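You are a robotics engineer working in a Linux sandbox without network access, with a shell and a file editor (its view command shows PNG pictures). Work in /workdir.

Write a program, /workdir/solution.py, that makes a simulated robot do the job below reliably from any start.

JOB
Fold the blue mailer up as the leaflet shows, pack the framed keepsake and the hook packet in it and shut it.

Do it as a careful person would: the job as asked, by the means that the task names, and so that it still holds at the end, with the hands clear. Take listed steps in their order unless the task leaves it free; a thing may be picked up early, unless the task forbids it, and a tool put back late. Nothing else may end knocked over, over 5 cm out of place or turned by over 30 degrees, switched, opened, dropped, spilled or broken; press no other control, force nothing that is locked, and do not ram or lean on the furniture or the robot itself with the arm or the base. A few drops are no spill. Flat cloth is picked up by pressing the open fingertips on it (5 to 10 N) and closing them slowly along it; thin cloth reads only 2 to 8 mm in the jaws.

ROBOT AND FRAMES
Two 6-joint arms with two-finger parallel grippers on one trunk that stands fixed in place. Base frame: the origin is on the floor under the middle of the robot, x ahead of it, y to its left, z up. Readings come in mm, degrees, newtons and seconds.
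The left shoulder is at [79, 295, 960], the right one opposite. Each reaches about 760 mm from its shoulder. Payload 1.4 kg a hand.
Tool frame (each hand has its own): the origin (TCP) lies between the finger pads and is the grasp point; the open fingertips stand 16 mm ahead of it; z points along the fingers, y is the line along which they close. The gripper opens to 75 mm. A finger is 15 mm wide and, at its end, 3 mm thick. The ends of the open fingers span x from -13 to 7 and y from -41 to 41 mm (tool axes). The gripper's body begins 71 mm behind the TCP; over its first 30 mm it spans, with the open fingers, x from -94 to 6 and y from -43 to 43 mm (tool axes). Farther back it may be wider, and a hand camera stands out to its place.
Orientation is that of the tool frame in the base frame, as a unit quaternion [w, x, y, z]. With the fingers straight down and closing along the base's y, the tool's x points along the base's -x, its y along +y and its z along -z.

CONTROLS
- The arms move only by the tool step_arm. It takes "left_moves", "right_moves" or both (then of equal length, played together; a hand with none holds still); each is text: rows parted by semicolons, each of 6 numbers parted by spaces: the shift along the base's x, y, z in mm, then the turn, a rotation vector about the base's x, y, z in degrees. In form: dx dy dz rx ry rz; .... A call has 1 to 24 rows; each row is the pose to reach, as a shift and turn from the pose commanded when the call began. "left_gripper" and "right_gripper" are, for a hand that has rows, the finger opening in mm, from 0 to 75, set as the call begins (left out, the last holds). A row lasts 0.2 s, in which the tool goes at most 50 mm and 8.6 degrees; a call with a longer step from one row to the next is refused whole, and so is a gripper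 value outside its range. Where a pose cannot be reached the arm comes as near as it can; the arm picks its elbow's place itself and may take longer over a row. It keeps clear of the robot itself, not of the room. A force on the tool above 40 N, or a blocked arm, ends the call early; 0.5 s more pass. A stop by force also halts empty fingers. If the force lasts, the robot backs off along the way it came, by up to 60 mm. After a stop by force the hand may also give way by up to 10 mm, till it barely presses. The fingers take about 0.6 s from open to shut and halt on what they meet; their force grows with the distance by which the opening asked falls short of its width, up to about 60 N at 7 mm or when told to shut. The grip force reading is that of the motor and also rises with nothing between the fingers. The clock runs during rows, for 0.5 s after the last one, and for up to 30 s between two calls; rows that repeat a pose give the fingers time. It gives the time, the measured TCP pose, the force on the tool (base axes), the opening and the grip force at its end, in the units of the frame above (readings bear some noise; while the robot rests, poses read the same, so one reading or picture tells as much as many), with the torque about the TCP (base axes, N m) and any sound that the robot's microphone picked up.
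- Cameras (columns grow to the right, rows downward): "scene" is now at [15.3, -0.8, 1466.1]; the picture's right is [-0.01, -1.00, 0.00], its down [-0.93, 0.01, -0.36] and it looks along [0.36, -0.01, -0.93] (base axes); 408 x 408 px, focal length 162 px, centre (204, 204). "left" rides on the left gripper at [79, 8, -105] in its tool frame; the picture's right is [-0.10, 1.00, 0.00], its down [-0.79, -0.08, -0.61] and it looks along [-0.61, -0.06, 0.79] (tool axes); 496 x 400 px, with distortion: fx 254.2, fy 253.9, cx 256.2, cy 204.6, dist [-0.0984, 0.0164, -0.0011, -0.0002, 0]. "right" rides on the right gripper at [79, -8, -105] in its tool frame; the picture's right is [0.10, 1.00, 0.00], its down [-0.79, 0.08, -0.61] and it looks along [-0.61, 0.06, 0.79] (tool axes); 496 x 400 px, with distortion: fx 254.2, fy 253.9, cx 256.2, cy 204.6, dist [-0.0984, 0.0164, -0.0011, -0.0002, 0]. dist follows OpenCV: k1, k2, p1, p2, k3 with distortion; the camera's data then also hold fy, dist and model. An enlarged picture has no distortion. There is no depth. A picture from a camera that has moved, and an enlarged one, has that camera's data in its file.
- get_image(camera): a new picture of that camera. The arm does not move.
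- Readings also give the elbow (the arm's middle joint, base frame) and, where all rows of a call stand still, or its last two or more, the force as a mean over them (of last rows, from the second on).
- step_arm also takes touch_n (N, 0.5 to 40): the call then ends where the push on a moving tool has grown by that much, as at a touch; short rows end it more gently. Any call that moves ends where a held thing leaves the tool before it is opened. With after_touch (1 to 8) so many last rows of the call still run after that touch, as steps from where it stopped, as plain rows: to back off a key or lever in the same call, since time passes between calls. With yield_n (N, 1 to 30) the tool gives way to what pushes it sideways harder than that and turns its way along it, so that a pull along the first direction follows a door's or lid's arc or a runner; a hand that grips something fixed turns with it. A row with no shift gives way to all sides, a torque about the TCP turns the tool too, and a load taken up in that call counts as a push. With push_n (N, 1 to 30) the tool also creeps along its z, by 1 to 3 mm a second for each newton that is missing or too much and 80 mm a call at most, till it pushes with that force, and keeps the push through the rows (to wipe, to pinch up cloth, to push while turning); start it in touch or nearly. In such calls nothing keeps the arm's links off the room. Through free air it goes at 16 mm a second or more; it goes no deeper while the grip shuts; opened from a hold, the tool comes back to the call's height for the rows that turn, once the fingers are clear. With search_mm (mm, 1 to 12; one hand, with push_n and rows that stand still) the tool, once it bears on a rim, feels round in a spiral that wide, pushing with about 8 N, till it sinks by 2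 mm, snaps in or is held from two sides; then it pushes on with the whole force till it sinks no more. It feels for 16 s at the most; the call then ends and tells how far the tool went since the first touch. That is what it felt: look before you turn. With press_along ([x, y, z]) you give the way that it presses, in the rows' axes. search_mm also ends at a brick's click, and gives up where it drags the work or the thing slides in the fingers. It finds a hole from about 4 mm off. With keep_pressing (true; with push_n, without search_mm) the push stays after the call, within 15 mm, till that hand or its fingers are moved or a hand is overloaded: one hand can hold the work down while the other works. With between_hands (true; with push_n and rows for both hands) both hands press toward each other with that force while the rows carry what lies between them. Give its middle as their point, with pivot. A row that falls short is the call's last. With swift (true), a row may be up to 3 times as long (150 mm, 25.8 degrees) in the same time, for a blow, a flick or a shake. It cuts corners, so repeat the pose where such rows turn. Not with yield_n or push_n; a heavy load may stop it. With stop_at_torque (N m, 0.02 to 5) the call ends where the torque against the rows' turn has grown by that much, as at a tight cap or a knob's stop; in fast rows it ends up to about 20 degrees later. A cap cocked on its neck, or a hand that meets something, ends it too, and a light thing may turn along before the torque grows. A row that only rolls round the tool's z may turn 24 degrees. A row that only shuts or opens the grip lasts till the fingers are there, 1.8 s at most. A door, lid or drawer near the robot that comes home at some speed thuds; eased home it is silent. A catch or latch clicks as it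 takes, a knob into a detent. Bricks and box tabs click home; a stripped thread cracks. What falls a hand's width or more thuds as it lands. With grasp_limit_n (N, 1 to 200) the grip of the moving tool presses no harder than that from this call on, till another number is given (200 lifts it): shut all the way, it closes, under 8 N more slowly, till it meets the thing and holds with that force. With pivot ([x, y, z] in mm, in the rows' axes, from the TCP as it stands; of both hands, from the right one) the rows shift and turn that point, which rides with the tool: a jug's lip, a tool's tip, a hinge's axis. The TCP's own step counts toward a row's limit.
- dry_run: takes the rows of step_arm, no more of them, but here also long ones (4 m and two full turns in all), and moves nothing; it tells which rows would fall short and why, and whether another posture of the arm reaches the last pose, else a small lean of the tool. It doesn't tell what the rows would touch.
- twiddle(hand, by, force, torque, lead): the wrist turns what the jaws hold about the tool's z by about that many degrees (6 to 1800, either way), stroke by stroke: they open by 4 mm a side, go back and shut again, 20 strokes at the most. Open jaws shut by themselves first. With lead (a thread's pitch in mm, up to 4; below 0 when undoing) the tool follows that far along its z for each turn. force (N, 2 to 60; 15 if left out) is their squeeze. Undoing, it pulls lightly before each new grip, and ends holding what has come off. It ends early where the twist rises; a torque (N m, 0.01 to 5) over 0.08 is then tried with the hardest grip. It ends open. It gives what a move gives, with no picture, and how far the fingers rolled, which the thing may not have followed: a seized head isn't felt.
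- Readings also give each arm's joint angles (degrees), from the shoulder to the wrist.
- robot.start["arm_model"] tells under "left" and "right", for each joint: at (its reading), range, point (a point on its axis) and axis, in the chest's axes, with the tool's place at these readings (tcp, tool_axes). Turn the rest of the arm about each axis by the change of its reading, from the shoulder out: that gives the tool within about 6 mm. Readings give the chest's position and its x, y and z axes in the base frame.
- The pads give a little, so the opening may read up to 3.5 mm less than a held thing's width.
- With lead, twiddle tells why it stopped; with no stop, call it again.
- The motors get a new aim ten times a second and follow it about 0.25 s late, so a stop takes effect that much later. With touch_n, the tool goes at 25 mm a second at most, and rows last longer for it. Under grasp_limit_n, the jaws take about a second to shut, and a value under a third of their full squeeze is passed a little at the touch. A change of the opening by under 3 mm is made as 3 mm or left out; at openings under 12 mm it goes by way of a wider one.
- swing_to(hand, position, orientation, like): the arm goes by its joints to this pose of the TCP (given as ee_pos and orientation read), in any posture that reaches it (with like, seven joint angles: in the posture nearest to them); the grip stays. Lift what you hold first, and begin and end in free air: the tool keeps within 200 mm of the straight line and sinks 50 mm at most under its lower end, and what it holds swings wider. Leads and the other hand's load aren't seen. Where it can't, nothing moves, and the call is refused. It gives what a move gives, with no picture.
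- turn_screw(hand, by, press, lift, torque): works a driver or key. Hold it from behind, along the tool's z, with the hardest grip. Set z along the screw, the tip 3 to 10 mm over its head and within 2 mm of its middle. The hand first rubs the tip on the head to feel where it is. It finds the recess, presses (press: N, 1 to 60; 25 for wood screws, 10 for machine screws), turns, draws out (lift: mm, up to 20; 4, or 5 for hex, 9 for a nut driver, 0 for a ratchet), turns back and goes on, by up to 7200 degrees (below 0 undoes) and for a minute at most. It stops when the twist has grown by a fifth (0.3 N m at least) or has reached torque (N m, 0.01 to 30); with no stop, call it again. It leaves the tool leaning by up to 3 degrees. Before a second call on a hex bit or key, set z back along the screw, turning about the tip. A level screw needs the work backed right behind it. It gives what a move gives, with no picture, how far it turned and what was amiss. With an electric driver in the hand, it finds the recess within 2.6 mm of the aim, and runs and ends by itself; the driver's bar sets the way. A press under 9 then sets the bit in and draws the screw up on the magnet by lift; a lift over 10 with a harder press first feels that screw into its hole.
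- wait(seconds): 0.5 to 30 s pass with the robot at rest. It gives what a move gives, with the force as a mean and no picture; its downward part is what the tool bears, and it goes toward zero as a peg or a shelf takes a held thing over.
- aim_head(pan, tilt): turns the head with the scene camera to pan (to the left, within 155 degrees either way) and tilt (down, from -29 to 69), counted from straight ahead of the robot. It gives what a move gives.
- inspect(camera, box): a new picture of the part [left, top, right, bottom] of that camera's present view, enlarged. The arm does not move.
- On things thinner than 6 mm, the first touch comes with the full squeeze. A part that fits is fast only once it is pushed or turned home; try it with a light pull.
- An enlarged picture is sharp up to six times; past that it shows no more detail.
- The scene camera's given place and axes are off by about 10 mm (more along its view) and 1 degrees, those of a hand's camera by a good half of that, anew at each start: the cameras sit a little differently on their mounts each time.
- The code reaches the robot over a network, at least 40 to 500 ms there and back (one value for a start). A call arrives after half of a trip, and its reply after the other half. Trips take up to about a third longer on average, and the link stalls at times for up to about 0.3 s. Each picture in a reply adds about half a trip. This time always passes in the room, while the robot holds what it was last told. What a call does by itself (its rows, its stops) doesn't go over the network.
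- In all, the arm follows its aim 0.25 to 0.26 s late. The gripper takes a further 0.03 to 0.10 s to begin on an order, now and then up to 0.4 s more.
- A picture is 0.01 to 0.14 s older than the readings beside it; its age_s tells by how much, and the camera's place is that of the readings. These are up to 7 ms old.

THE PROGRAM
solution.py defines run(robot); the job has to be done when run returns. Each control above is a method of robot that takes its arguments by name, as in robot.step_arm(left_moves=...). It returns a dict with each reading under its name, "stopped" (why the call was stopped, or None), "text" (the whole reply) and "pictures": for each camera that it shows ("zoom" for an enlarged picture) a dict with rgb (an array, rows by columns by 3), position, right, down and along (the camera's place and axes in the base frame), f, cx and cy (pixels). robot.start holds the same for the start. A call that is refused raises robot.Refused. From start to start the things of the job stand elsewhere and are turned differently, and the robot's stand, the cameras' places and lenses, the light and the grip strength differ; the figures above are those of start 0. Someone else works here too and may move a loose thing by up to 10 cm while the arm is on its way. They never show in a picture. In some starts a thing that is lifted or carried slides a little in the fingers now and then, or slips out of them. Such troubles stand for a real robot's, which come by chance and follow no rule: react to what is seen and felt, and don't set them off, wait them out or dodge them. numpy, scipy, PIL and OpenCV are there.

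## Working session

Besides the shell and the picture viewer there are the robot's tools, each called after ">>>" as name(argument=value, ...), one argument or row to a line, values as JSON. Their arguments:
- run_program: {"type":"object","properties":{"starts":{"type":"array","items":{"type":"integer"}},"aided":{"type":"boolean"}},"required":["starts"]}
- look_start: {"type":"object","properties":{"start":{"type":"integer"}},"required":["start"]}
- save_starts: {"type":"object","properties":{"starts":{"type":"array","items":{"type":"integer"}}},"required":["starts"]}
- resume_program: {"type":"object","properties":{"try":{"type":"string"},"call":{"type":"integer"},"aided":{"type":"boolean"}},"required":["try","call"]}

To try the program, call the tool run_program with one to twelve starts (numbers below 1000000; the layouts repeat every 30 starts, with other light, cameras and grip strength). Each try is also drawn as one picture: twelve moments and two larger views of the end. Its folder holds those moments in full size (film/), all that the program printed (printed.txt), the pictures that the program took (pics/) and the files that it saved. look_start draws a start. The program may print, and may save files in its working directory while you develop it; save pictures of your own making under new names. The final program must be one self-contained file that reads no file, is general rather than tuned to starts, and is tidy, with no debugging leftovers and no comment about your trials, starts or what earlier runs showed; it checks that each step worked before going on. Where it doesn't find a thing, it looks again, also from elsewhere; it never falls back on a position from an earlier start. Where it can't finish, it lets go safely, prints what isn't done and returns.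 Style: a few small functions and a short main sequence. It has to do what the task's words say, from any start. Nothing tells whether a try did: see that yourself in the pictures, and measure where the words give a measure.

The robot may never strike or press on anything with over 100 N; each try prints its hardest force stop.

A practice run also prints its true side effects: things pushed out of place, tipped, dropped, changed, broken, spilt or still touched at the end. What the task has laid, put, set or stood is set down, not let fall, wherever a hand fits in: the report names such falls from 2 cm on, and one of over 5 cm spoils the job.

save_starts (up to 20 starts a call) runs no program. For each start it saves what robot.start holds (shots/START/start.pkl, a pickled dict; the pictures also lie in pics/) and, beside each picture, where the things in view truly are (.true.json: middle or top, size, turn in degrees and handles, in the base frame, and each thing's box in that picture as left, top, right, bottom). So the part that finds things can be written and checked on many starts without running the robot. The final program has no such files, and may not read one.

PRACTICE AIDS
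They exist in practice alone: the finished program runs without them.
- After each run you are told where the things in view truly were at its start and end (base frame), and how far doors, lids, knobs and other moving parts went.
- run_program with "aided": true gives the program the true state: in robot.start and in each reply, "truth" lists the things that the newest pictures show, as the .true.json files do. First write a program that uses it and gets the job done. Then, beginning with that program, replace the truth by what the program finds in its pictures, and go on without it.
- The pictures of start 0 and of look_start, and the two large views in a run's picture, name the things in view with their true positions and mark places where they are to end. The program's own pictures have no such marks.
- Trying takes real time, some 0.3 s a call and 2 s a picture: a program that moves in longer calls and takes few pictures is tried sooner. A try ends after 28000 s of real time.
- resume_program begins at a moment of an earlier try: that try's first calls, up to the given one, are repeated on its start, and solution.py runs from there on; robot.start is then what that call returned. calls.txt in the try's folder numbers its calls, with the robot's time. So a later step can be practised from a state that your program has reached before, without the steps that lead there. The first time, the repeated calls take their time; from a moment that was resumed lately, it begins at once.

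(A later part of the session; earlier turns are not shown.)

```bash
cd /workdir/dev && cat p0.py p1.py p2.py
```

```text
"""Fold the blue roll-end mailer, pack the keepsake and the hook packet, and shut the lid.

Lengths are in mm, angles in degrees, forces in N.  The mailer's own frame has its origin on the table under the middle
of the floor panel, u (x) toward the lid and v (y) to the left.
"""
import re

import cv2
import numpy as np
from scipy import ndimage, stats
from scipy.optimize import least_squares, minimize
from scipy.spatial.transform import Rotation

TABLE = 740.0
SIDES = {'left': 1, 'right': -1}
DOWN = np.diag([-1.0, 1.0, -1.0])
TIP = np.array([-1.0, 0.0, 16.0])


class GiveUp(Exception):
    """The job cannot be finished."""


class Mishap(Exception):
    """A step went wrong and has to be begun again."""


# ---------------------------------------------------------------- geometry

def rot(x=0.0, y=0.0, z=0.0):
    return cv2.Rodrigues(np.radians(np.array([x, y, z], float)))[0]


def turn_of(R):
    return Rotation.from_matrix(R).as_rotvec(degrees=True)


def pose(R=np.eye(3), p=(0, 0, 0)):
    T = np.eye(4)
    T[:3, :3], T[:3, 3] = R, p
    return T


def apply(T, points):
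    return np.asarray(points, float) @ T[:3, :3].T + T[:3, 3]


def inv(T):
    return pose(T[:3, :3].T, -T[:3, :3].T @ T[:3, 3])


def about(point, axis, angle):
    R = rot(*np.multiply(axis, angle))
    return pose(R, point - R @ point)


def flat_pose(x, y, yaw):
    return pose(rot(z=yaw), (x, y, TABLE))


def place_of(T):
    """x, y and yaw of a pose."""
    return np.r_[T[:2, 3], np.degrees(np.arctan2(T[1, 0], T[0, 0]))]


def nudge(x):
    """A small pose change from three shifts and three turns."""
    return pose(rot(*x[3:6]), x[:3])


def square(R):
    U, _, V = np.linalg.svd(R)
    return U @ V


def unit(v):
    return np.asarray(v, float) / np.linalg.norm(v)


def sind(a):
    return np.sin(np.radians(a))


def cosd(a):
    return np.cos(np.radians(a))


def between(A, B, t):
    """The tool pose a share t of the way from A to B, with the fingertips on a straight line."""
    R = rot(*turn_of(B[:3, :3] @ A[:3, :3].T) * t) @ A[:3, :3]
    return pose(R, (1 - t) * apply(A, TIP) + t * apply(B, TIP) - R @ TIP)


def gap(A, B):
    """Distance of the fingertips and angle between two tool poses."""
    return np.linalg.norm(apply(A, TIP) - apply(B, TIP)), np.linalg.norm(turn_of(A[:3, :3] @ B[:3, :3].T))


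def read_pose(reading, side):
    w, x, y, z = reading[side + '_orientation']
    return pose(Rotation.from_quat([x, y, z, w]).as_matrix(), reading[side + '_ee_pos'])


# ---------------------------------------------------------------- arms

JOINTS = [0, 1, 3, 4, 5, 6]
LINK_KG = np.array([0, 1.47, 0.98, 0.47, 0.4, 0.7])
SAG = np.array([0, 0.075, 0.05, 0.2, 0.15, 0])            # degrees per N m of weight
PLAY = np.array([0, 0, 0, 0.12, 0.08, 0.2])               # degrees, taken up by the weight
STIFFNESS = np.array([1.4, 1.4, 1.4, 0.19, 0.19, 0.19])   # N m per degree
FRICTION = np.array([0.36, 0.2, 0.78, 0.7, 0.72, 0.65])   # degrees by which a moving joint trails
DRAG = np.array([0, 0.11, 0, 0, 0, 0])                    # and more of them per N m of weight
DROOP = np.array([0, -0.2, -0.1, 0, 0, 0])
SLOWNESS = np.array([0, 0, 0, 0.6, 0.6, 0.6])             # rows by which a joint lags behind the others
EASING = (1.25, 0.7, 0.35, 0.12, 0)                       # rows' worth of way that is left as a move slows down


class Arm:
    """Kinematics of one arm: as the motors report it, and as calibrated."""

    def __init__(self, start, side):
        model = start['arm_model'][side]
        chest = pose(square(np.array(start['chest axes']).T), start['chest position'])
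        self.side = side
        self.zero = np.array(model['at'])[JOINTS]
        self.low, self.high = np.array(model['range'])[JOINTS].T
        self.points = apply(chest, np.array(model['point'])[JOINTS])
        self.axes = np.array([chest[:3, :3] @ unit(model['axis'][j]) for j in JOINTS])
        self.tool = chest @ pose(square(np.array(model['tool_axes']).T), model['tcp'])
        self.offset, self.stand, self.mount = np.zeros(6), np.eye(4), np.eye(4)
        self.heading, self.surplus = np.zeros(6), np.zeros(6)
        self.q, self.command, self.goal, self.push = self.zero, self.tool, self.tool, np.zeros(6)
        self.opening, self.command_known = start[side + '_opening'], True

    def chain(self, q):
        """Nominal tool pose, and a point on and the direction of each joint axis."""
        T, points, axes = np.eye(4), [], []
        for point, axis, angle in zip(self.points, self.axes, q - self.zero):
            points.append(apply(T, point))
            axes.append(T[:3, :3] @ axis)
            T = T @ about(point, axis, angle)
        return T @ self.tool, np.array(points), np.array(axes)

    def weight(self, q):
        """The torque of the arm's own weight on each joint."""
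        T, p, axes = self.chain(q)
        centres = np.array([p[0], (p[1] + p[2]) / 2, (p[2] + p[3]) / 2, p[4], p[5], apply(T, (-40, 0, -85))])
        lever = np.array([LINK_KG[j:] @ (centres[j:] - p[j]) for j in range(6)])
        return (axes * np.cross(lever, (0, 0, -9.81e-3))).sum(1)

    def sag(self, q):
        torque = self.weight(q)
        return SAG * torque + PLAY * np.tanh(torque / [0.03, 0.03, 0.03, 0.03, 0.03, 0.002])

    def true(self, q=None):
        q = self.q if q is None else q
        return self.stand @ self.chain(q + self.offset + self.sag(q))[0]

    def jacobian(self, q):
        """Nominal tool pose; fingertip shift (mm) and tool turn (degrees) per degree of each joint."""
        T, points, axes = self.chain(q)
        return T, np.vstack([np.radians(np.cross(axes, apply(T, TIP) - points)).T, axes.T])

    def nominal_joints(self, T, q, shift=0.0, margin=0.0):
        """Joint angles for a pose.  Out of reach, the fingertips keep their place and the orientation gives way."""
        low, high = self.low + margin, self.high - margin
        low[2] += 3 * margin
        weight = np.array([1, 1, 1, 0.15, 0.15, 0.15])
        q = np.clip(q, low, high)
        for _ in range(60):
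            A, J = self.jacobian(q + shift)
            error = weight * np.r_[apply(T, TIP) - apply(A, TIP), turn_of(T[:3, :3] @ A[:3, :3].T)]
            J = weight[:, None] * J
            for _ in range(3):
                step = np.linalg.solve(J.T @ J + (2e-4 + 3e-3 * np.linalg.norm(error)) * np.eye(6), J.T @ error)
                stuck = ((q <= low) & (step < 0)) | ((q >= high) & (step > 0))
                if not stuck.any():
                    break
                J[:, stuck] = 0
            size = np.abs(step).max()
            q = np.clip(q + step * min(1, 15 / (size + 1e-9)), low, high)
            if size < 0.01:
                break
        return q

    def joints_for(self, T, q=None):
        """Motor angles that put the true tool at T."""
        q = self.q if q is None else q
        for _ in range(2):
            q = self.nominal_joints(inv(self.stand) @ T, q, self.offset + self.sag(q), margin=3.0)
        return q

    def update(self, reading):
        self.q = self.nominal_joints(read_pose(reading, self.side), np.array(reading[self.side + '_joint angles'])[JOINTS])
        self.opening = reading[self.side + '_opening']

    def lead(self, q):
        """Degrees by which each joint's command has to run ahead against its friction."""
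        return self.heading * (FRICTION + DRAG * np.abs(self.weight(q))) + DROOP + self.surplus

    def make_up(self):
        """Add to the lead, for a short way, what the free arm has fallen short of its goal."""
        miss = self.joints_for(self.goal) - self.q
        self.surplus = np.clip(self.surplus + 0.8 * miss * (miss * self.heading > 0), -1.2, 1.2)

    def lack(self):
        """The further force at the fingertips that would bring them to their goal."""
        J = self.jacobian(self.q)[1][:3]
        softness = np.degrees(J / STIFFNESS @ J.T) / 1000
        return np.linalg.solve(softness + 0.3 * np.eye(3), apply(self.goal, TIP) - apply(self.true(), TIP))

    def commands(self, path, push):
        """Poses to command so that the soft, sticky joints follow the path, with a force and moment at the fingertips."""
        joints, out = [self.q], []
        for T in path:
            joints.append(self.joints_for(T, joints[-1]))
        last = self.q
        for q, ahead, force in zip(joints[1:], joints[2:] + joints[-1:], push):
            give = self.jacobian(q)[1].T @ np.r_[np.degrees(force[:3]), force[3:]] / 1000 * (1 / STIFFNESS + SAG)
            moving = np.abs(q - last) > 0.08
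            self.surplus *= np.where(moving, (np.sign(q - last) == self.heading) * np.exp(-np.abs(q - last) / 6), 1)
            self.heading, last = np.where(moving, np.sign(q - last), self.heading), np.where(moving, q, last)
            q = q + give + self.lead(q) + SLOWNESS * (ahead - q)
            out.append(self.chain(np.clip(q, self.low + 0.3, self.high - 0.3))[0])
        return out


class Rig:
    """The robot: both arms, the cameras and what is known of the mailer."""

    def __init__(self, robot):
        self.robot = robot
        self.reading = robot.start
        self.arms = {side: Arm(robot.start, side) for side in SIDES}
        for arm in self.arms.values():
            arm.update(robot.start)
            arm.command = arm.goal = read_pose(robot.start, arm.side)
        self.whole, self.head_fix = None, np.eye(4)   # the scene camera's full view and the correction of its pose
        self.edge, self.room = None, None             # the table's front edge and the map of free room on it
        self.box, self.angles = None, dict.fromkeys(PANELS, 0.0)
        self.clicks = 0
        self.taken_at = None                          # where the right hand picked up what it holds

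    def call(self, name, **arguments):
        reply = getattr(self.robot, name)(**arguments)
        if 'left_ee_pos' in reply:
            self.reading = reply
            self.clicks += reply['text'].count('click')
            for arm in self.arms.values():
                arm.update(reply)
        return reply

    def send(self, commands, carrying=False, **options):
        """Play commanded poses, split into rows of a length that is allowed."""
        rows = {side: [] for side in commands}
        last = {side: self.arms[side].command for side in commands}
        for step in zip(*commands.values()):
            step = dict(zip(commands, step))
            sizes = [max(np.linalg.norm(T[:3, 3] - last[s][:3, 3]) / 44, gap(T, last[s])[1] / 8) for s, T in step.items()]
            count = int(max(sizes)) + 1
            for side, T in step.items():
                rows[side] += [between(last[side], T, (i + 1) / count) for i in range(count)]
            last = step
        done, count = 0, len(rows[side])
        while done < count:
            for side, poses in rows.items():
                arm, poses = self.arms[side], poses[done:done + 24]
                moves = [np.r_[T[:3, 3] - arm.command[:3, 3], turn_of(T[:3, :3] @ arm.command[:3, :3].T)] for T in poses]
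                options[side + '_moves'] = '; '.join(' '.join('%.3f' % x for x in move) for move in moves)
                arm.command = poses[-1]
            reply = self.call('step_arm', **options)
            if reply['stopped'] or 'out of reach' in reply['text']:
                row = re.search(r'row (\d+).*left the tool', reply['stopped'] or '')
                go_on = bool(row) and not carrying
                self.recover(SIDES if reply['stopped'] else rows, rows, go_on)
                if not go_on:
                    return False
                rest = {side: poses[min(done + int(row[1]), count - 1):] for side, poses in rows.items()}
                return self.send(rest, **{key: value for key, value in options.items() if not key.endswith('_moves')})
            done += 24
        return True

    def recover(self, sides, moving, go_on):
        """After a stop, make the places where the hands rest their commanded poses, and renew any pressure."""
        pressing = {side: self.arms[side].command for side in sides if side not in moving and self.arms[side].push.any()}
        for side in sides:
            arm = self.arms[side]
            arm.command = read_pose(self.reading, side)
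            if side in moving and not go_on:
                arm.goal, arm.push = arm.true(), np.zeros(6)
            try:
                self.call('swing_to', hand=side, position=self.reading[side + '_ee_pos'],
                          orientation=self.reading[side + '_orientation'], like=self.reading[side + '_joint angles'])
                arm.command_known = True
            except self.robot.Refused:
                arm.command_known = False
        if pressing:
            self.send({side: [between(self.arms[side].command, T, t) for t in np.linspace(0.1, 1, 10)]
                       for side, T in pressing.items()}, carrying=True)

    def move(self, left=None, right=None, pace=20, grip=None, push=None, hold=0, rows=1, ease=True, **options):
        """Take one or both tools through true poses, by at most `pace` mm a row.

        grip and push map a side to its finger opening and to the force that it is to exert.
        """
        ways = {side: way if isinstance(way, list) else [way]
                for side, way in (('left', left), ('right', right)) if way is not None}
        for side, opening in (grip or {}).items():
            options[side + '_gripper'] = opening
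            ways.setdefault(side, [self.arms[side].goal])
        legs = max(len(way) for way in ways.values())
        ways = {side: [self.arms[side].goal] + way + way[-1:] * (legs - len(way)) for side, way in ways.items()}
        counts = [int(max(max(d / pace, a / pace * 5) for d, a in (gap(w[i], w[i + 1]) for w in ways.values()))) + 1
                  for i in range(legs)]
        counts[-1] += max(0, rows - sum(counts))
        shares = [np.arange(1, n + 1) / n for n in counts]
        if ease:
            shares[-1] = np.r_[shares[-1][:-2], [1 - rest / counts[-1] for rest in EASING if rest < counts[-1]]]
        commands = {}
        for side, way in ways.items():
            arm = self.arms[side]
            path = [between(way[i], way[i + 1], t) for i in range(legs) for t in shares[i]]
            force = np.r_[(push or {}).get(side, ()), np.zeros(6)][:6]
            commands[side] = arm.commands(path, np.linspace(np.r_[arm.push, 0, 0, 0][:6], force, len(path) + 1)[1:])
            commands[side] += commands[side][-1:] * hold
            arm.goal, arm.push = way[-1], force
        return self.send(commands, **options)

    def force_through(self, side, stages, most=6, **options):
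        """Follow stages of (pose, opening, expected force), correcting the force by what the fingertips are off."""
        arm, extra = self.arms[side], np.zeros(3)
        for T, opening, force in stages:
            self.move(grip={side: opening}, push={side: force + extra}, **{side: T}, **options)
            if gap(arm.true(), T)[0] > 24:
                raise Mishap(f'the {side} hand was held up')
            extra += 0.7 * arm.lack() * (1, 0.3, 1)
            extra *= min(1, most / np.linalg.norm(extra))

    def settle(self, *sides, within=1.0):
        """Bring free hands right onto their goals."""
        self.call('wait', seconds=0.5)
        for _ in range(3):
            off = {side: arm.goal for side in sides for arm in [self.arms[side]] if gap(arm.true(), arm.goal)[0] > within}
            if not off:
                return
            for side in off:
                self.arms[side].make_up()
            self.move(hold=2, **off)

    def swing(self, **targets):
        """Go to joint angles in free air."""
        count = int(max(np.abs(q - self.arms[side].q).max() for side, q in targets.items()) / 7) + 1
        commands = {}
        for side, q in targets.items():
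            arm = self.arms[side]
            arm.heading, arm.surplus = np.sign(q - arm.q), np.zeros(6)
            commands[side] = [arm.chain(arm.q + (q - arm.q) * (i + 1) / count + arm.lead(q))[0] for i in range(count)]
            arm.goal = arm.true(q)
        self.send(commands)
        self.recover([side for side in targets if not self.arms[side].command_known], targets, False)


# ---------------------------------------------------------------- the mailer

CARD = 2.8


def mirrored(half):
    """Close an outline given for the left half of the blank."""
    return half + [(u, -v) for u, v in reversed(half)]


def blank_panels():
    """name -> (parent panel, point on the crease, crease axis, outline in the flat blank)."""
    notch = [(-121.5 + 10.5 * cosd(a), 10.5 * sind(a)) for a in (15, 45, 90)]
    corner = [(276.5 + 20 * sind(a), 67 + 20 * cosd(a)) for a in (0, 30, 60, 90)]
    panels = {'floor': (None, (0, 0), (0, 0), mirrored([(-61.5, 103.2), (61.5, 103.2)])),
              'front': ('floor', (-61.5, 0), (0, 1), mirrored(notch + [(-121.5, 100), (-61.5, 100)])),
              'back': ('floor', (61.5, 0), (0, -1), mirrored([(61.5, 100), (122.5, 100)])),
              'lid': ('back', (122.5, 0), (0, -1), mirrored([(122.5, 92), (242.5, 92)])),
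              'tuck': ('lid', (242.5, 0), (0, -1), mirrored([(242.5, 87)] + corner))}
    ear = [(64, 100), (64, 152), (68.5, 157), (103.5, 157), (118, 131), (119.5, 100)]
    wing = [(124.5, 92), (126, 101), (134, 114), (147, 126), (175, 143.5), (217, 143.5), (235.5, 92)]
    paired = {'front ear': ('front', 100, [(-u, v) for u, v in ear]),
              'back ear': ('back', 100, ear),
              'outer': ('floor', 103.2, [(-62, 103.2), (-62, 164.3), (62, 164.3), (62, 103.2)]),
              'rim': ('outer', 164.3, [(-58, 164.3), (-58, 171), (58, 171), (58, 164.3)]),
              'inner': ('rim', 171, [(-58, 171), (-55, 229.8), (55, 229.8), (58, 171)]),
              'wing': ('lid', 92, wing)}
    for side, s in SIDES.items():
        for name, (parent, at, outline) in paired.items():
            parent = f'{side} {parent}' if parent in paired else parent
            panels[f'{side} {name}'] = (parent, (0, s * at), (s, 0), [(u, s * v) for u, v in outline])
    return panels


PANELS = blank_panels()
SLOTS = [[(t * u, s * v) for u, v in ((19, 94.5), (45, 94.5), (45, 99), (19, 99))] for s in (1, -1) for t in (1, -1)]


def panel_frames(box, angles):
    """name -> transform from flat-blank coordinates (z = 0 in the middle of the card) to the base frame."""
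    frames = {}
    for name, (parent, at, axis, _) in PANELS.items():
        if parent is None:
            frames[name] = box @ pose(p=(0, 0, CARD / 2))
        else:
            frames[name] = frames[parent] @ about(np.array([*at, 0.0]), (*axis, 0), angles.get(name, 0))
    return frames


def mailer_corners(box, angles):
    return np.vstack([apply(frame, [(u, v, 0) for u, v in PANELS[name][3]]) for name, frame in panel_frames(box, angles).items()])


def blank_mask(per_mm, reach=340, yaw=0):
    """The flat blank drawn from above, rows along x and columns along y, the floor panel in the middle."""
    mask = np.zeros((int(2 * reach * per_mm),) * 2, np.uint8)
    for outline, value in [(panel[3], 1) for panel in PANELS.values()] + [(slot, 0) for slot in SLOTS]:
        points = (np.array(outline) @ rot(z=yaw)[:2, :2].T + reach) * per_mm
        cv2.fillPoly(mask, [np.round(points[:, ::-1] * 16).astype(np.int32)], value, shift=4)
    return mask


def outline_field():
    """A function that gives the signed distance of points from the flat blank's outline."""
    mask = blank_mask(4)
    field = ((ndimage.distance_transform_edt(1 - mask) - ndimage.distance_transform_edt(mask)) / 4 + 0.12).astype(np.float32)
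    return lambda p: ndimage.map_coordinates(field, (p[:, :2].T + 340) * 4, order=1, mode='nearest', output=float)
```

```bash
cd /workdir/dev && cat p3.py p4.py
```

```text
# ---------------------------------------------------------------- cameras

class View:
    """A picture with its lens and the camera's pose."""

    def __init__(self, picture):
        self.rgb = picture['rgb']
        self.K = np.array([[picture['f'], 0, picture['cx']], [0, picture.get('fy', picture['f']), picture['cy']], [0, 0, 1]])
        self.dist = np.array(picture.get('dist', np.zeros(5)), float)
        self.pose = pose(square(np.array([picture['right'], picture['down'], picture['along']]).T), picture['position'])

    def project(self, points, camera=None):
        """Pixel coordinates, with whole numbers at the middle of pixels."""
        p = apply(inv(self.pose if camera is None else camera), points)
        xy = p[..., :2] / np.maximum(p[..., 2:], 5)
        r2 = np.minimum((xy ** 2).sum(-1, keepdims=True), 3)
        xy = xy * (1 + self.dist[0] * r2 + self.dist[1] * r2 ** 2)
        return xy * self.K.diagonal()[:2] + self.K[:2, 2] - 0.5

    def rays(self, pixels):
        """Directions in the camera's own axes, of length one along its view."""
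        xy = cv2.undistortPointsIter(np.reshape(np.add(pixels, 0.5), (-1, 1, 2)), self.K, self.dist * [1, 1, 0, 0, 0],
                                     None, None, (3, 30, 1e-9))
        return np.c_[xy.reshape(-1, 2), np.ones(len(xy))]

    def from_above(self, image, corner, size, per_mm, z):
        """An image made from this view, laid onto a level plane, rows along x and columns along y."""
        x, y = np.meshgrid(*(corner[i] + np.arange(int(size[i] * per_mm)) / per_mm for i in (0, 1)), indexing='ij')
        pixels = self.project(np.dstack([x, y, np.full_like(x, z)])).astype(np.float32)
        return cv2.remap(image, pixels, None, cv2.INTER_LINEAR)


def on_plane(camera, rays, z):
    """Where rays meet the level plane at z, and how far that is along the view."""
    directions = rays @ camera[:3, :3].T
    depth = (z - camera[2, 3]) / np.minimum(directions[:, 2], -0.05)
    return camera[:3, 3] + depth[:, None] * directions, depth


def head_view(rig, points=None, margin=0):
    """A picture of the scene camera: all of it, or enlarged round some points."""
    if points is None:
        rig.whole = view = View(rig.call('get_image', camera='scene')['pictures']['scene'])
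        return view
    pixels = rig.whole.project(np.reshape(points, (-1, 3)), rig.whole.pose @ rig.head_fix)
    half = np.clip(np.ptp(pixels, axis=0).max() / 2 + margin / 5, 34, 200)
    x, y = np.clip((pixels.min(0) + pixels.max(0)) / 2, half, len(rig.whole.rgb) - half)
    box = [int(round(c)) for c in (x - half, y - half, x + half, y + half)]
    view = View(rig.call('inspect', camera='scene', box=box)['pictures']['zoom'])
    view.pose = view.pose @ rig.head_fix
    return view


def hand_view(rig, side):
    """A picture of a hand's camera, posed by the calibrated arm."""
    arm = rig.arms[side]
    view = View(rig.call('get_image', camera=side)['pictures'][side])
    view.q, view.seat = arm.q, inv(read_pose(rig.reading, side)) @ view.pose
    view.pose = arm.true() @ view.seat @ arm.mount
    return view


def blue_mask(rgb):
    smooth = cv2.GaussianBlur(rgb.astype(np.float32), (0, 0), 0.7)
    red, blue = smooth[..., 0], smooth[..., 2]
    return ((blue - red) / (blue + red + 10) > 0.22).astype(np.uint8)


def blank_edge(view):
    """Rays to the border of the largest blue patch, where it meets something lighter."""
    smooth = cv2.GaussianBlur(view.rgb.astype(np.float32), (0, 0), 0.7)
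    count, labels, sizes, _ = cv2.connectedComponentsWithStats(blue_mask(view.rgb))
    if count < 2:
        return np.zeros((0, 3))
    patch = (labels == 1 + np.argmax(sizes[1:, 4])).astype(np.uint8)
    points = np.vstack([c[:, 0] for c in cv2.findContours(patch, cv2.RETR_LIST, cv2.CHAIN_APPROX_NONE)[0]])[::3]
    soft = cv2.GaussianBlur(patch.astype(np.float32), (0, 0), 2)
    normals = -np.dstack([cv2.Sobel(soft, -1, 1, 0), cv2.Sobel(soft, -1, 0, 1)])[points[:, 1], points[:, 0]]
    strength = np.linalg.norm(normals, axis=1)
    keep = (strength > 0.9) & (points > 6).all(1) & (points < np.array(patch.shape[::-1]) - 7).all(1)
    if not keep.any():
        return np.zeros((0, 3))
    points, normals = points[keep], normals[keep] / strength[keep, None]
    steps = np.arange(-5, 6.01, 0.25)
    across = cv2.remap(smooth, (points[:, None] + steps[:, None] * normals[:, None]).astype(np.float32), None, cv2.INTER_LINEAR)
    blueness = across[..., 2] - across[..., 0]
    first = np.argmax(blueness < 0.5 * blueness[:, :4].mean(1, keepdims=True), axis=1)
    keep = (first > 4) & (across[:, -1, 0] > 1.8 * across[:, 0, 0])
    if not keep.any():
        return np.zeros((0, 3))
    return view.rays((points + (steps[first] - 0.125)[:, None] * normals)[keep])


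def find_blank(rig):
    """Rough pose of the flat blank from the whole scene picture, or None."""
    corner, per_mm, view = np.array([-200, -800]), 0.2, head_view(rig)
    blue = blue_mask(view.from_above(view.rgb, corner, (1400, 1700), per_mm, TABLE)).astype(np.float32)
    best = (0.7, None)
    for yaw in range(-180, 180, 3):
        mask = blank_mask(per_mm, yaw=yaw)
        ring = cv2.dilate(mask, np.ones((7, 7), np.uint8)) - mask
        _, score, _, (column, row) = cv2.minMaxLoc(cv2.matchTemplate(blue, mask - ring.astype(np.float32), cv2.TM_CCORR))
        if score / mask.sum() > best[0]:
            best = (score / mask.sum(), (*(corner + 340 + np.array([row, column]) / per_mm), yaw))
    return best[1]


def finger_points(views):
    """Rays to the two open fingertips, which stay dark in all of a hand's pictures, with their places on the tool."""
    light = np.max([view.rgb.max(2) for view in views], axis=0).astype(np.float32)
    found = []
    for point in ((6.9, -38.6, 16), (6.9, 38.6, 16)):
        x, y = np.round(views[0].project(point, views[0].seat)).astype(int) - 35
        window = cv2.resize(light[y:y + 70, x:x + 70], None, fx=4, fy=4, interpolation=cv2.INTER_CUBIC)
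        level = (np.percentile(window, 3) + np.percentile(window[:40], 30)) / 2
        _, labels, sizes, _ = cv2.connectedComponentsWithStats((window < level).astype(np.uint8))
        finger = 1 + np.argmax(sizes[1:, 4])
        top = sizes[finger, 1]
        if 2 < top < 250:
            column = np.nonzero(labels[top + 8] == finger)[0].mean() + 0.5
            found.append((views[0].rays([x + column / 4 - 0.5, y + top / 4 - 0.5])[0], np.array(point)))
    return found


# ---------------------------------------------------------------- calibration

def park(rig, *sides):
    """Swing arms out of the scene camera's way."""
    rig.swing(**{side: np.array([-40.0, 10, 105, 60, 90, -20]) for side in sides or SIDES})


def viewing_joints(arm, box, count=9):
    """Postures that show the blank to the hand's camera from well-spread directions, in a short order."""
    found = []
    for q in np.random.default_rng(0).uniform([-10, 5, 30, -40, 50, -70], [65, 75, 135, 70, 130, 100], (5000, 6)):
        T = arm.true(q)
        camera, along = apply(inv(box) @ T, (79, 0, -105)), (inv(box) @ T)[:3, :3] @ (-0.61, 0, 0.79)
        if (820 < T[2, 3] < 910 and T[2, 2] < -0.5 and along[2] < -0.45 and 150 < camera[2] < 290
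                and SIDES[arm.side] * T[1, 3] > -180 and T[0, 3] < 640):
            spot = camera - along * camera[2] / along[2]
            found.append((max(abs(spot[0] - 60) / 150, abs(spot[1]) / 170, 1), q))
    limit = sorted(aside for aside, _ in found)[4 * count]
    found = np.array([q for aside, q in found if aside <= limit])
    chosen = [found[0]]
    while len(chosen) < count:
        chosen.append(found[np.argmax(np.min([np.linalg.norm((found - q) * [2, 2, 1, 1, 1.5, 0.7], axis=1) for q in chosen], 0))])
    order = [arm.q]
    while chosen:
        order.append(chosen.pop(int(np.argmin([np.abs(q - order[-1]).max() for q in chosen]))))
    return order[1:]


def fit_calibration(rig, place, hand_views, scene_view):
    """Fit joint offsets, camera mounts and the blank's pose to the blank's outline.  Returns the share that fits."""
    distance = outline_field()
    edges = {view: blank_edge(view) for view in [scene_view] + sum(hand_views.values(), [])}
    bent = {view: view.q + rig.arms[side].sag(view.q) for side, views in hand_views.items() for view in views}
    fingers = {side: finger_points(views) for side, views in hand_views.items()}
    arm_spread = [1.0, 2, 2, 2.5, 2.5, 2.5] + [6, 6, 9, 0.6, 0.6, 0.6] + [1.5, 1.5, 0.7, 0.4, 0.4]
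    spread = np.array([30, 30, 3] + [10, 10, 20, 1, 1, 1] + arm_spread * 2)

    def unpack(x):
        for arm, part in zip(rig.arms.values(), x[9:].reshape(2, -1)):
            arm.offset, arm.mount = part[:6], nudge(part[6:12])
            arm.stand = pose(p=part[12:15]) @ about(arm.points[0], (*part[15:], 0), 1)
        rig.box, rig.head_fix = flat_pose(*(place + x[:3])), nudge(x[3:9])

    def misfit(view, camera):
        points, depth = on_plane(inv(rig.box) @ camera, edges[view], CARD)
        return distance(points) / depth * view.K[0, 0]

    def residuals(x):
        unpack(x)
        parts = [misfit(scene_view, scene_view.pose @ rig.head_fix)]
        for side, views in hand_views.items():
            arm = rig.arms[side]
            parts += [misfit(v, arm.stand @ arm.chain(bent[v] + arm.offset)[0] @ v.seat @ arm.mount) for v in views]
            for ray, point in fingers[side]:
                seen = apply(inv(views[0].seat @ arm.mount), point)
                parts.append(np.tile(254 * (seen / seen[2] - ray)[:2], 25))
        return np.concatenate(parts + [np.tile(x / spread, 9)])

    x = np.zeros(len(spread))
    for scale in (20, 6, 2, 1):
        fit = least_squares(residuals, x, loss='cauchy', f_scale=scale, x_scale=spread, max_nfev=12)
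        x = fit.x
    unpack(x)
    print('calibration share %.2f' % np.mean(np.abs(fit.fun) < 2), np.round(x[9:15], 1), np.round(x[26:32], 1))
    return np.mean(np.abs(fit.fun) < 2)


def calibrate(rig):
    """Find the blank and, with it as the pattern, learn where the hands and cameras truly are."""
    park(rig)
    rig.move(grip={'left': 75, 'right': 75}, grasp_limit_n=200)
    for pan, tilt in ((5, 62), (5, 62), (25, 55), (-20, 55), (5, 62)):
        rig.call('aim_head', pan=pan, tilt=tilt)
        rig.head_fix = np.eye(4)
        place = find_blank(rig)
        if place is None:
            continue
        box, views = flat_pose(*place), {}
        for side, arm in rig.arms.items():
            views[side] = []
            for q in viewing_joints(arm, box):
                rig.swing(**{side: q})
                rig.call('wait', seconds=0.5)
                views[side].append(hand_view(rig, side))
            park(rig, side)
        scene, again = head_view(rig, mailer_corners(box, {}), 50), find_blank(rig)
        unmoved = again is not None and np.abs(np.subtract(again, place)).max() < 8
        if unmoved and fit_calibration(rig, np.array(place), views, scene) > 0.6:
            return
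    raise GiveUp('finding the flat mailer')

# ---------------------------------------------------------------- tracking the mailer

def cut_edges(name):
    """For each side of a panel's outline, whether it is a cut edge (brown) rather than a crease."""
    outline = np.array(PANELS[name][3], float)
    ends = np.stack([outline, np.roll(outline, -1, 0)])
    creases = [(at, axis) for other, (parent, at, axis, _) in PANELS.items() if parent and name in (other, parent)]
    return ~np.any([(np.abs((ends - at) @ (-axis[1], axis[0])) < 0.1).all(0) for at, axis in creases], axis=0)


CUTS = {name: cut_edges(name) for name in PANELS}
TRAVEL = {'front': (0, 115), 'back': (0, 115), 'ear': (-20, 115), 'outer': (0, 95), 'rim': (0, 100), 'inner': (0, 105),
          'wing': (-15, 115), 'lid': (-20, 30), 'tuck': (-10, 100)}


def creases(*names):
    """name -> the range of angles in which that crease is sought."""
    return {name: TRAVEL[name.split()[-1]] for name in names}


def draw_mailer(view, box, angles):
    """What the view would show of the mailer: 1 on its blue faces, 0 on its cut edges and around it."""
    canvas, drawn = np.zeros(2 * np.array(view.rgb.shape[:2]), np.uint8), []
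    for name, frame in panel_frames(box, angles).items():
        outline = np.array(PANELS[name][3], float)
        up = np.sign((view.pose[:3, 3] - frame[:3, 3]) @ frame[:3, 2]) * CARD / 2
        corners = apply(frame, [np.c_[outline, np.full(len(outline), z)] for z in (up, -up)])
        drawn.append((corners[..., 2].mean(), name, np.round((view.project(corners) * 2 + 0.5) * 8).astype(np.int32)))
    for _, name, (near, far) in sorted(drawn, key=lambda item: item[0]):
        sides = np.stack([near, np.roll(near, -1, 0), np.roll(far, -1, 0), far], axis=1)
        for side, cut in zip(sides, CUTS[name]):
            cv2.fillConvexPoly(canvas, side, 0 if cut else 255, shift=3)
        cv2.fillPoly(canvas, [near], 255, shift=3)
    return cv2.resize(canvas, view.rgb.shape[1::-1], interpolation=cv2.INTER_AREA).astype(np.float32) / 255


def arm_mask(rig, view):
    """1 where an arm may be in the view."""
    def block(low, high):
        return np.array(np.meshgrid(*zip(low, high))).reshape(3, -1).T

    mask, ball = np.zeros(view.rgb.shape[:2], np.uint8), np.vstack([np.eye(3), -np.eye(3), block((-0.6,) * 3, (0.6,) * 3)])
    for arm in rig.arms.values():
        T, joints, wide = arm.true(), arm.chain(arm.q)[1], arm.opening / 2
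        parts = [np.vstack([joints[a] + 66 * ball, joints[b] + 66 * ball]) for a, b in ((1, 2), (2, 3), (3, 5))]
        parts += [apply(T, np.vstack(blocks)) for blocks in (
            [block((-14, -wide - 7, 19), (11, wide + 7, 19)), block((-98, -wide - 32, -60), (12, wide + 32, -60))],
            [block((-102, -max(52, wide + 32), -60), (16, max(52, wide + 32), -125)), (-44, 0, -200) + 45 * ball],
            [(87, 0, -115) + 36 * ball, (-20, 0, -150) + 20 * ball])]
        for part in parts:
            cv2.fillConvexPoly(mask, cv2.convexHull(np.round(view.project(part)).astype(np.int32)), 1)
    return mask


def blueness(view):
    """From 0 on the table to 1 on the mailer, whatever the light's colour."""
    smooth = cv2.GaussianBlur(view.rgb.astype(np.float32), (0, 0), 0.6)
    ratio = (smooth[..., 2] - smooth[..., 0]) / (smooth[..., 2] + smooth[..., 0] + 10)
    light = smooth[..., 1] > np.percentile(smooth[..., 1], 70)
    table, card = np.median(ratio[light]), np.percentile(ratio, 95)
    return np.clip((ratio - table) / max(card - table, 0.3) * 2 - 0.25, 0, 1)


def fit_mailer(view, hidden, box, angles, free):
    """Fit the mailer's place and the angles of the free creases to a view.

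    Returns its pose, the angles, and the share of its picture that is left unexplained.
    """
    seen = blueness(view)
    patches = cv2.morphologyEx((seen > 0.5).astype(np.uint8), cv2.MORPH_CLOSE, np.ones((7, 7)))
    holes = cv2.dilate((ndimage.binary_fill_holes(patches | hidden) > (patches | hidden)).astype(np.uint8), np.ones((3, 3)))
    known = (1 - (hidden | holes)).astype(np.float32)
    limits = np.array([(-150, 150), (-150, 150), (-90, 90), *free.values()], float).T
    steps = np.r_[1, 1, 0.5, np.full(len(free), 1.5)]
    guess = x = np.clip([0, 0, 0] + [angles.get(name, 0) for name in free], *limits)

    def state(x):
        return box @ pose(rot(z=x[2]), (*x[:2], 0)), {**angles, **dict(zip(free, x[3:]))}

    def error(x, blur):
        every = max(2, int(blur))
        return cv2.GaussianBlur((draw_mailer(view, *state(x)) - seen) * known, (0, 0), blur)[::every, ::every].ravel()

    def refine(x, blur, count):
        for _ in range(4):
            now = error(x, blur)
            J = np.array([error(x + d, blur) - error(x - d, blur) for d in np.diag(steps)[:count]]) / 2
            weighted, stay = J / (1 + (now / 0.6) ** 2), np.where(np.arange(count) < 3, 1e-4, 0.02 / blur ** 2)
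            change = np.linalg.solve(weighted @ J.T + np.diag(stay), -weighted @ now - stay * ((x - guess) / steps)[:count])
            x = np.clip(x + np.r_[np.clip(change, -12, 12), np.zeros(len(x) - count)] * steps, *limits)
            if np.abs(change).max() < 0.2:
                break
        return x

    def scan(x):
        for i in range(3, len(x)):
            tries = [np.r_[x[:i], angle, x[i + 1:]] for angle in np.r_[x[i], np.arange(*limits[:, i], 3)]]
            x = min(tries, key=lambda y: (error(y, 1.5) ** 2).sum() + 0.01 * abs(y[i] - guess[i]))
        return x

    x = refine(refine(x, 10, 3), 4, 3)
    for blur in (3, 1.2):
        x = refine(scan(x), blur, len(x))
    drawn = draw_mailer(view, *state(x))
    near = cv2.dilate(drawn, np.ones((41, 41))) * known
    wrong = cv2.morphologyEx((np.abs(drawn - seen) * near > 0.6).astype(np.uint8), cv2.MORPH_OPEN, np.ones((5, 5)))
    return *state(x), wrong.sum() / max((drawn * known).sum(), 1)



def search_mailer(view, hidden, box, angles):
    """The pose round about the known one at which the mailer would cover most of the blue in a view."""
    score = (2 * blueness(view) - 1) * (1 - hidden)
    poses = [box @ pose(rot(z=yaw), (u, v, 0)) for u in range(-140, 141, 35) for v in range(-140, 141, 35) for yaw in range(-45, 46, 15)]
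    return max(poses, key=lambda T: (draw_mailer(view, T, angles) * score).sum())


def look(rig, free, *outcomes, hands_away=True):
    """Find the mailer's place and the angles of its free creases anew; outcomes are likely new angles."""
    if hands_away:
        park(rig)
    guesses = [{**rig.angles, **outcome} for outcome in (*outcomes, {}) if set(outcome) <= set(free)]
    corners, fits = np.vstack([mailer_corners(rig.box, angles) for angles in guesses]), []
    for wide in (False, True):
        view = head_view(rig, corners, 170 if wide else 45)
        hidden = arm_mask(rig, view)
        for angles in guesses:
            box = search_mailer(view, hidden, rig.box, angles) if wide else rig.box
            fits.append(fit_mailer(view, hidden, box, angles, free))
            if fits[-1][2] < 0.004:
                break
        box, angles, unexplained = min(fits, key=lambda fit: fit[2])
        if unexplained < 0.025:
            break
    seen(rig, view, box, angles, free, unexplained)
    if unexplained > 0.15:
        raise GiveUp('keeping sight of the mailer')
    rig.box, rig.angles = box, angles
    if wide:
        rig.box, rig.angles, _ = fit_mailer(view := head_view(rig, mailer_corners(box, angles), 45), arm_mask(rig, view), box, angles, free)


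def confirm(rig):
    """With a hand about to touch the mailer, make sure that it is still where it was seen."""
    view = head_view(rig, mailer_corners(rig.box, rig.angles), 45)
    box, _, unexplained = fit_mailer(view, arm_mask(rig, view), rig.box, rig.angles, {})
    seen(rig, view, box, rig.angles, None, unexplained)
    if (np.abs(place_of(inv(rig.box) @ box)) > (7, 7, 3.5)).any() or unexplained > 0.2:
        raise Mishap('the mailer is no longer where it was')


# ---------------------------------------------------------------- the table

MAP_CORNER, MAP_SIZE, MAP_STEP = np.array([120, -620]), (800, 1240), 4


def tints(view):
    """Redness, blueness and brightness of each pixel, as logarithms, relative to the bare table."""
    logs = np.log(cv2.GaussianBlur(view.rgb.astype(np.float32), (0, 0), 0.8) + 4)
    spots = np.round(view.project(np.mgrid[250:700:8, -420:400:8, TABLE:TABLE + 1].reshape(3, -1).T)).astype(int)
    samples = logs[tuple(spots[((spots >= 0) & (spots < logs.shape[1::-1])).all(1)].T[::-1])]
    paleness = samples.min(1)
    logs -= np.median(samples[paleness >= np.percentile(paleness, 75)], axis=0)
    return logs[..., 0] - logs[..., 1], logs[..., 2] - logs[..., 1], logs[..., 1]


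def survey(rig):
    """Find the table's front edge, and map how far each place on it is from anything but the mailer."""
    view = head_view(rig, [(200, y, TABLE) for y in (-480, 480)], 20)
    red, blue, bright = tints(view)
    bare = (np.abs(red) < 0.09) & (np.abs(blue) < 0.13) & (bright > -0.6)
    mailer = cv2.dilate(draw_mailer(view, rig.box, rig.angles), np.ones((11, 11))) > 0.5
    bare, covered = (view.from_above(mask.astype(np.uint8), MAP_CORNER, MAP_SIZE, 1 / MAP_STEP, TABLE)
                     for mask in (bare, mailer | (arm_mask(rig, view) > 0)))
    firsts = np.argmax(cv2.erode(bare & ~covered, np.ones((12, 1)), anchor=(0, 0)), axis=0)
    columns = [c for c in range(75, 260) if not covered[max(firsts[c] - 4, 0):firsts[c], c].any()]
    slope, first = stats.theilslopes(firsts[columns], np.subtract(columns, 185), method='joint')[:2]
    free = bare | covered | (np.arange(len(bare))[:, None] < first + 5 + slope * (np.arange(bare.shape[1]) - 185))
    rig.edge = int(MAP_CORNER[0] + MAP_STEP * first)
    rig.room = MAP_STEP * ndimage.distance_transform_edt(cv2.morphologyEx(free, cv2.MORPH_CLOSE, np.ones((3, 3))))
    cv2.imwrite('room%d.png' % Dev.n, np.clip(rig.room * 2 + 60 * free, 0, 255).astype(np.uint8)[::-1, ::-1])


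def room_at(rig, points):
    return ndimage.map_coordinates(rig.room, ((np.asarray(points)[:, :2] - MAP_CORNER) / MAP_STEP).T, order=1, mode='nearest').min()


def best_place(rig, ideal):
    """The pose near the ideal x and y where the mailer stands safely on the table, with room to work round it."""
    corners = mailer_corners(np.eye(4), rig.angles)
    low = corners[corners[:, 2] < 30]
    border = np.vstack([(1 - t) * low + t * low[:, None] for t in (0, 0.25, 0.5)]).reshape(-1, 3)
    border = np.unique(np.round(border / 12) * 12, axis=0)
    hand_room = np.array([(u, low[:, 1].min() - 35, 0) for u in (-40, 0, 40)])

    def cost(place):
        on_way = min(room_at(rig, apply(flat_pose(*(place_of(rig.box) * (1 - t) + t * np.r_[place, 0])), border)) for t in (0.4, 0.7))
        there = room_at(rig, apply(flat_pose(*place, 0), np.vstack([border, hand_room])))
        return (((place - ideal) / (20, 50)) ** 2).sum() + (max(0, 25 - there) / 4) ** 2 + (max(0, 6 - on_way) / 2) ** 2

    places = [np.array([x, y]) for x in range(max(340, rig.edge + 84), max(430, rig.edge + 100), 8) for y in range(20, 260, 12)]
    return flat_pose(*min(places, key=cost), 0)
```

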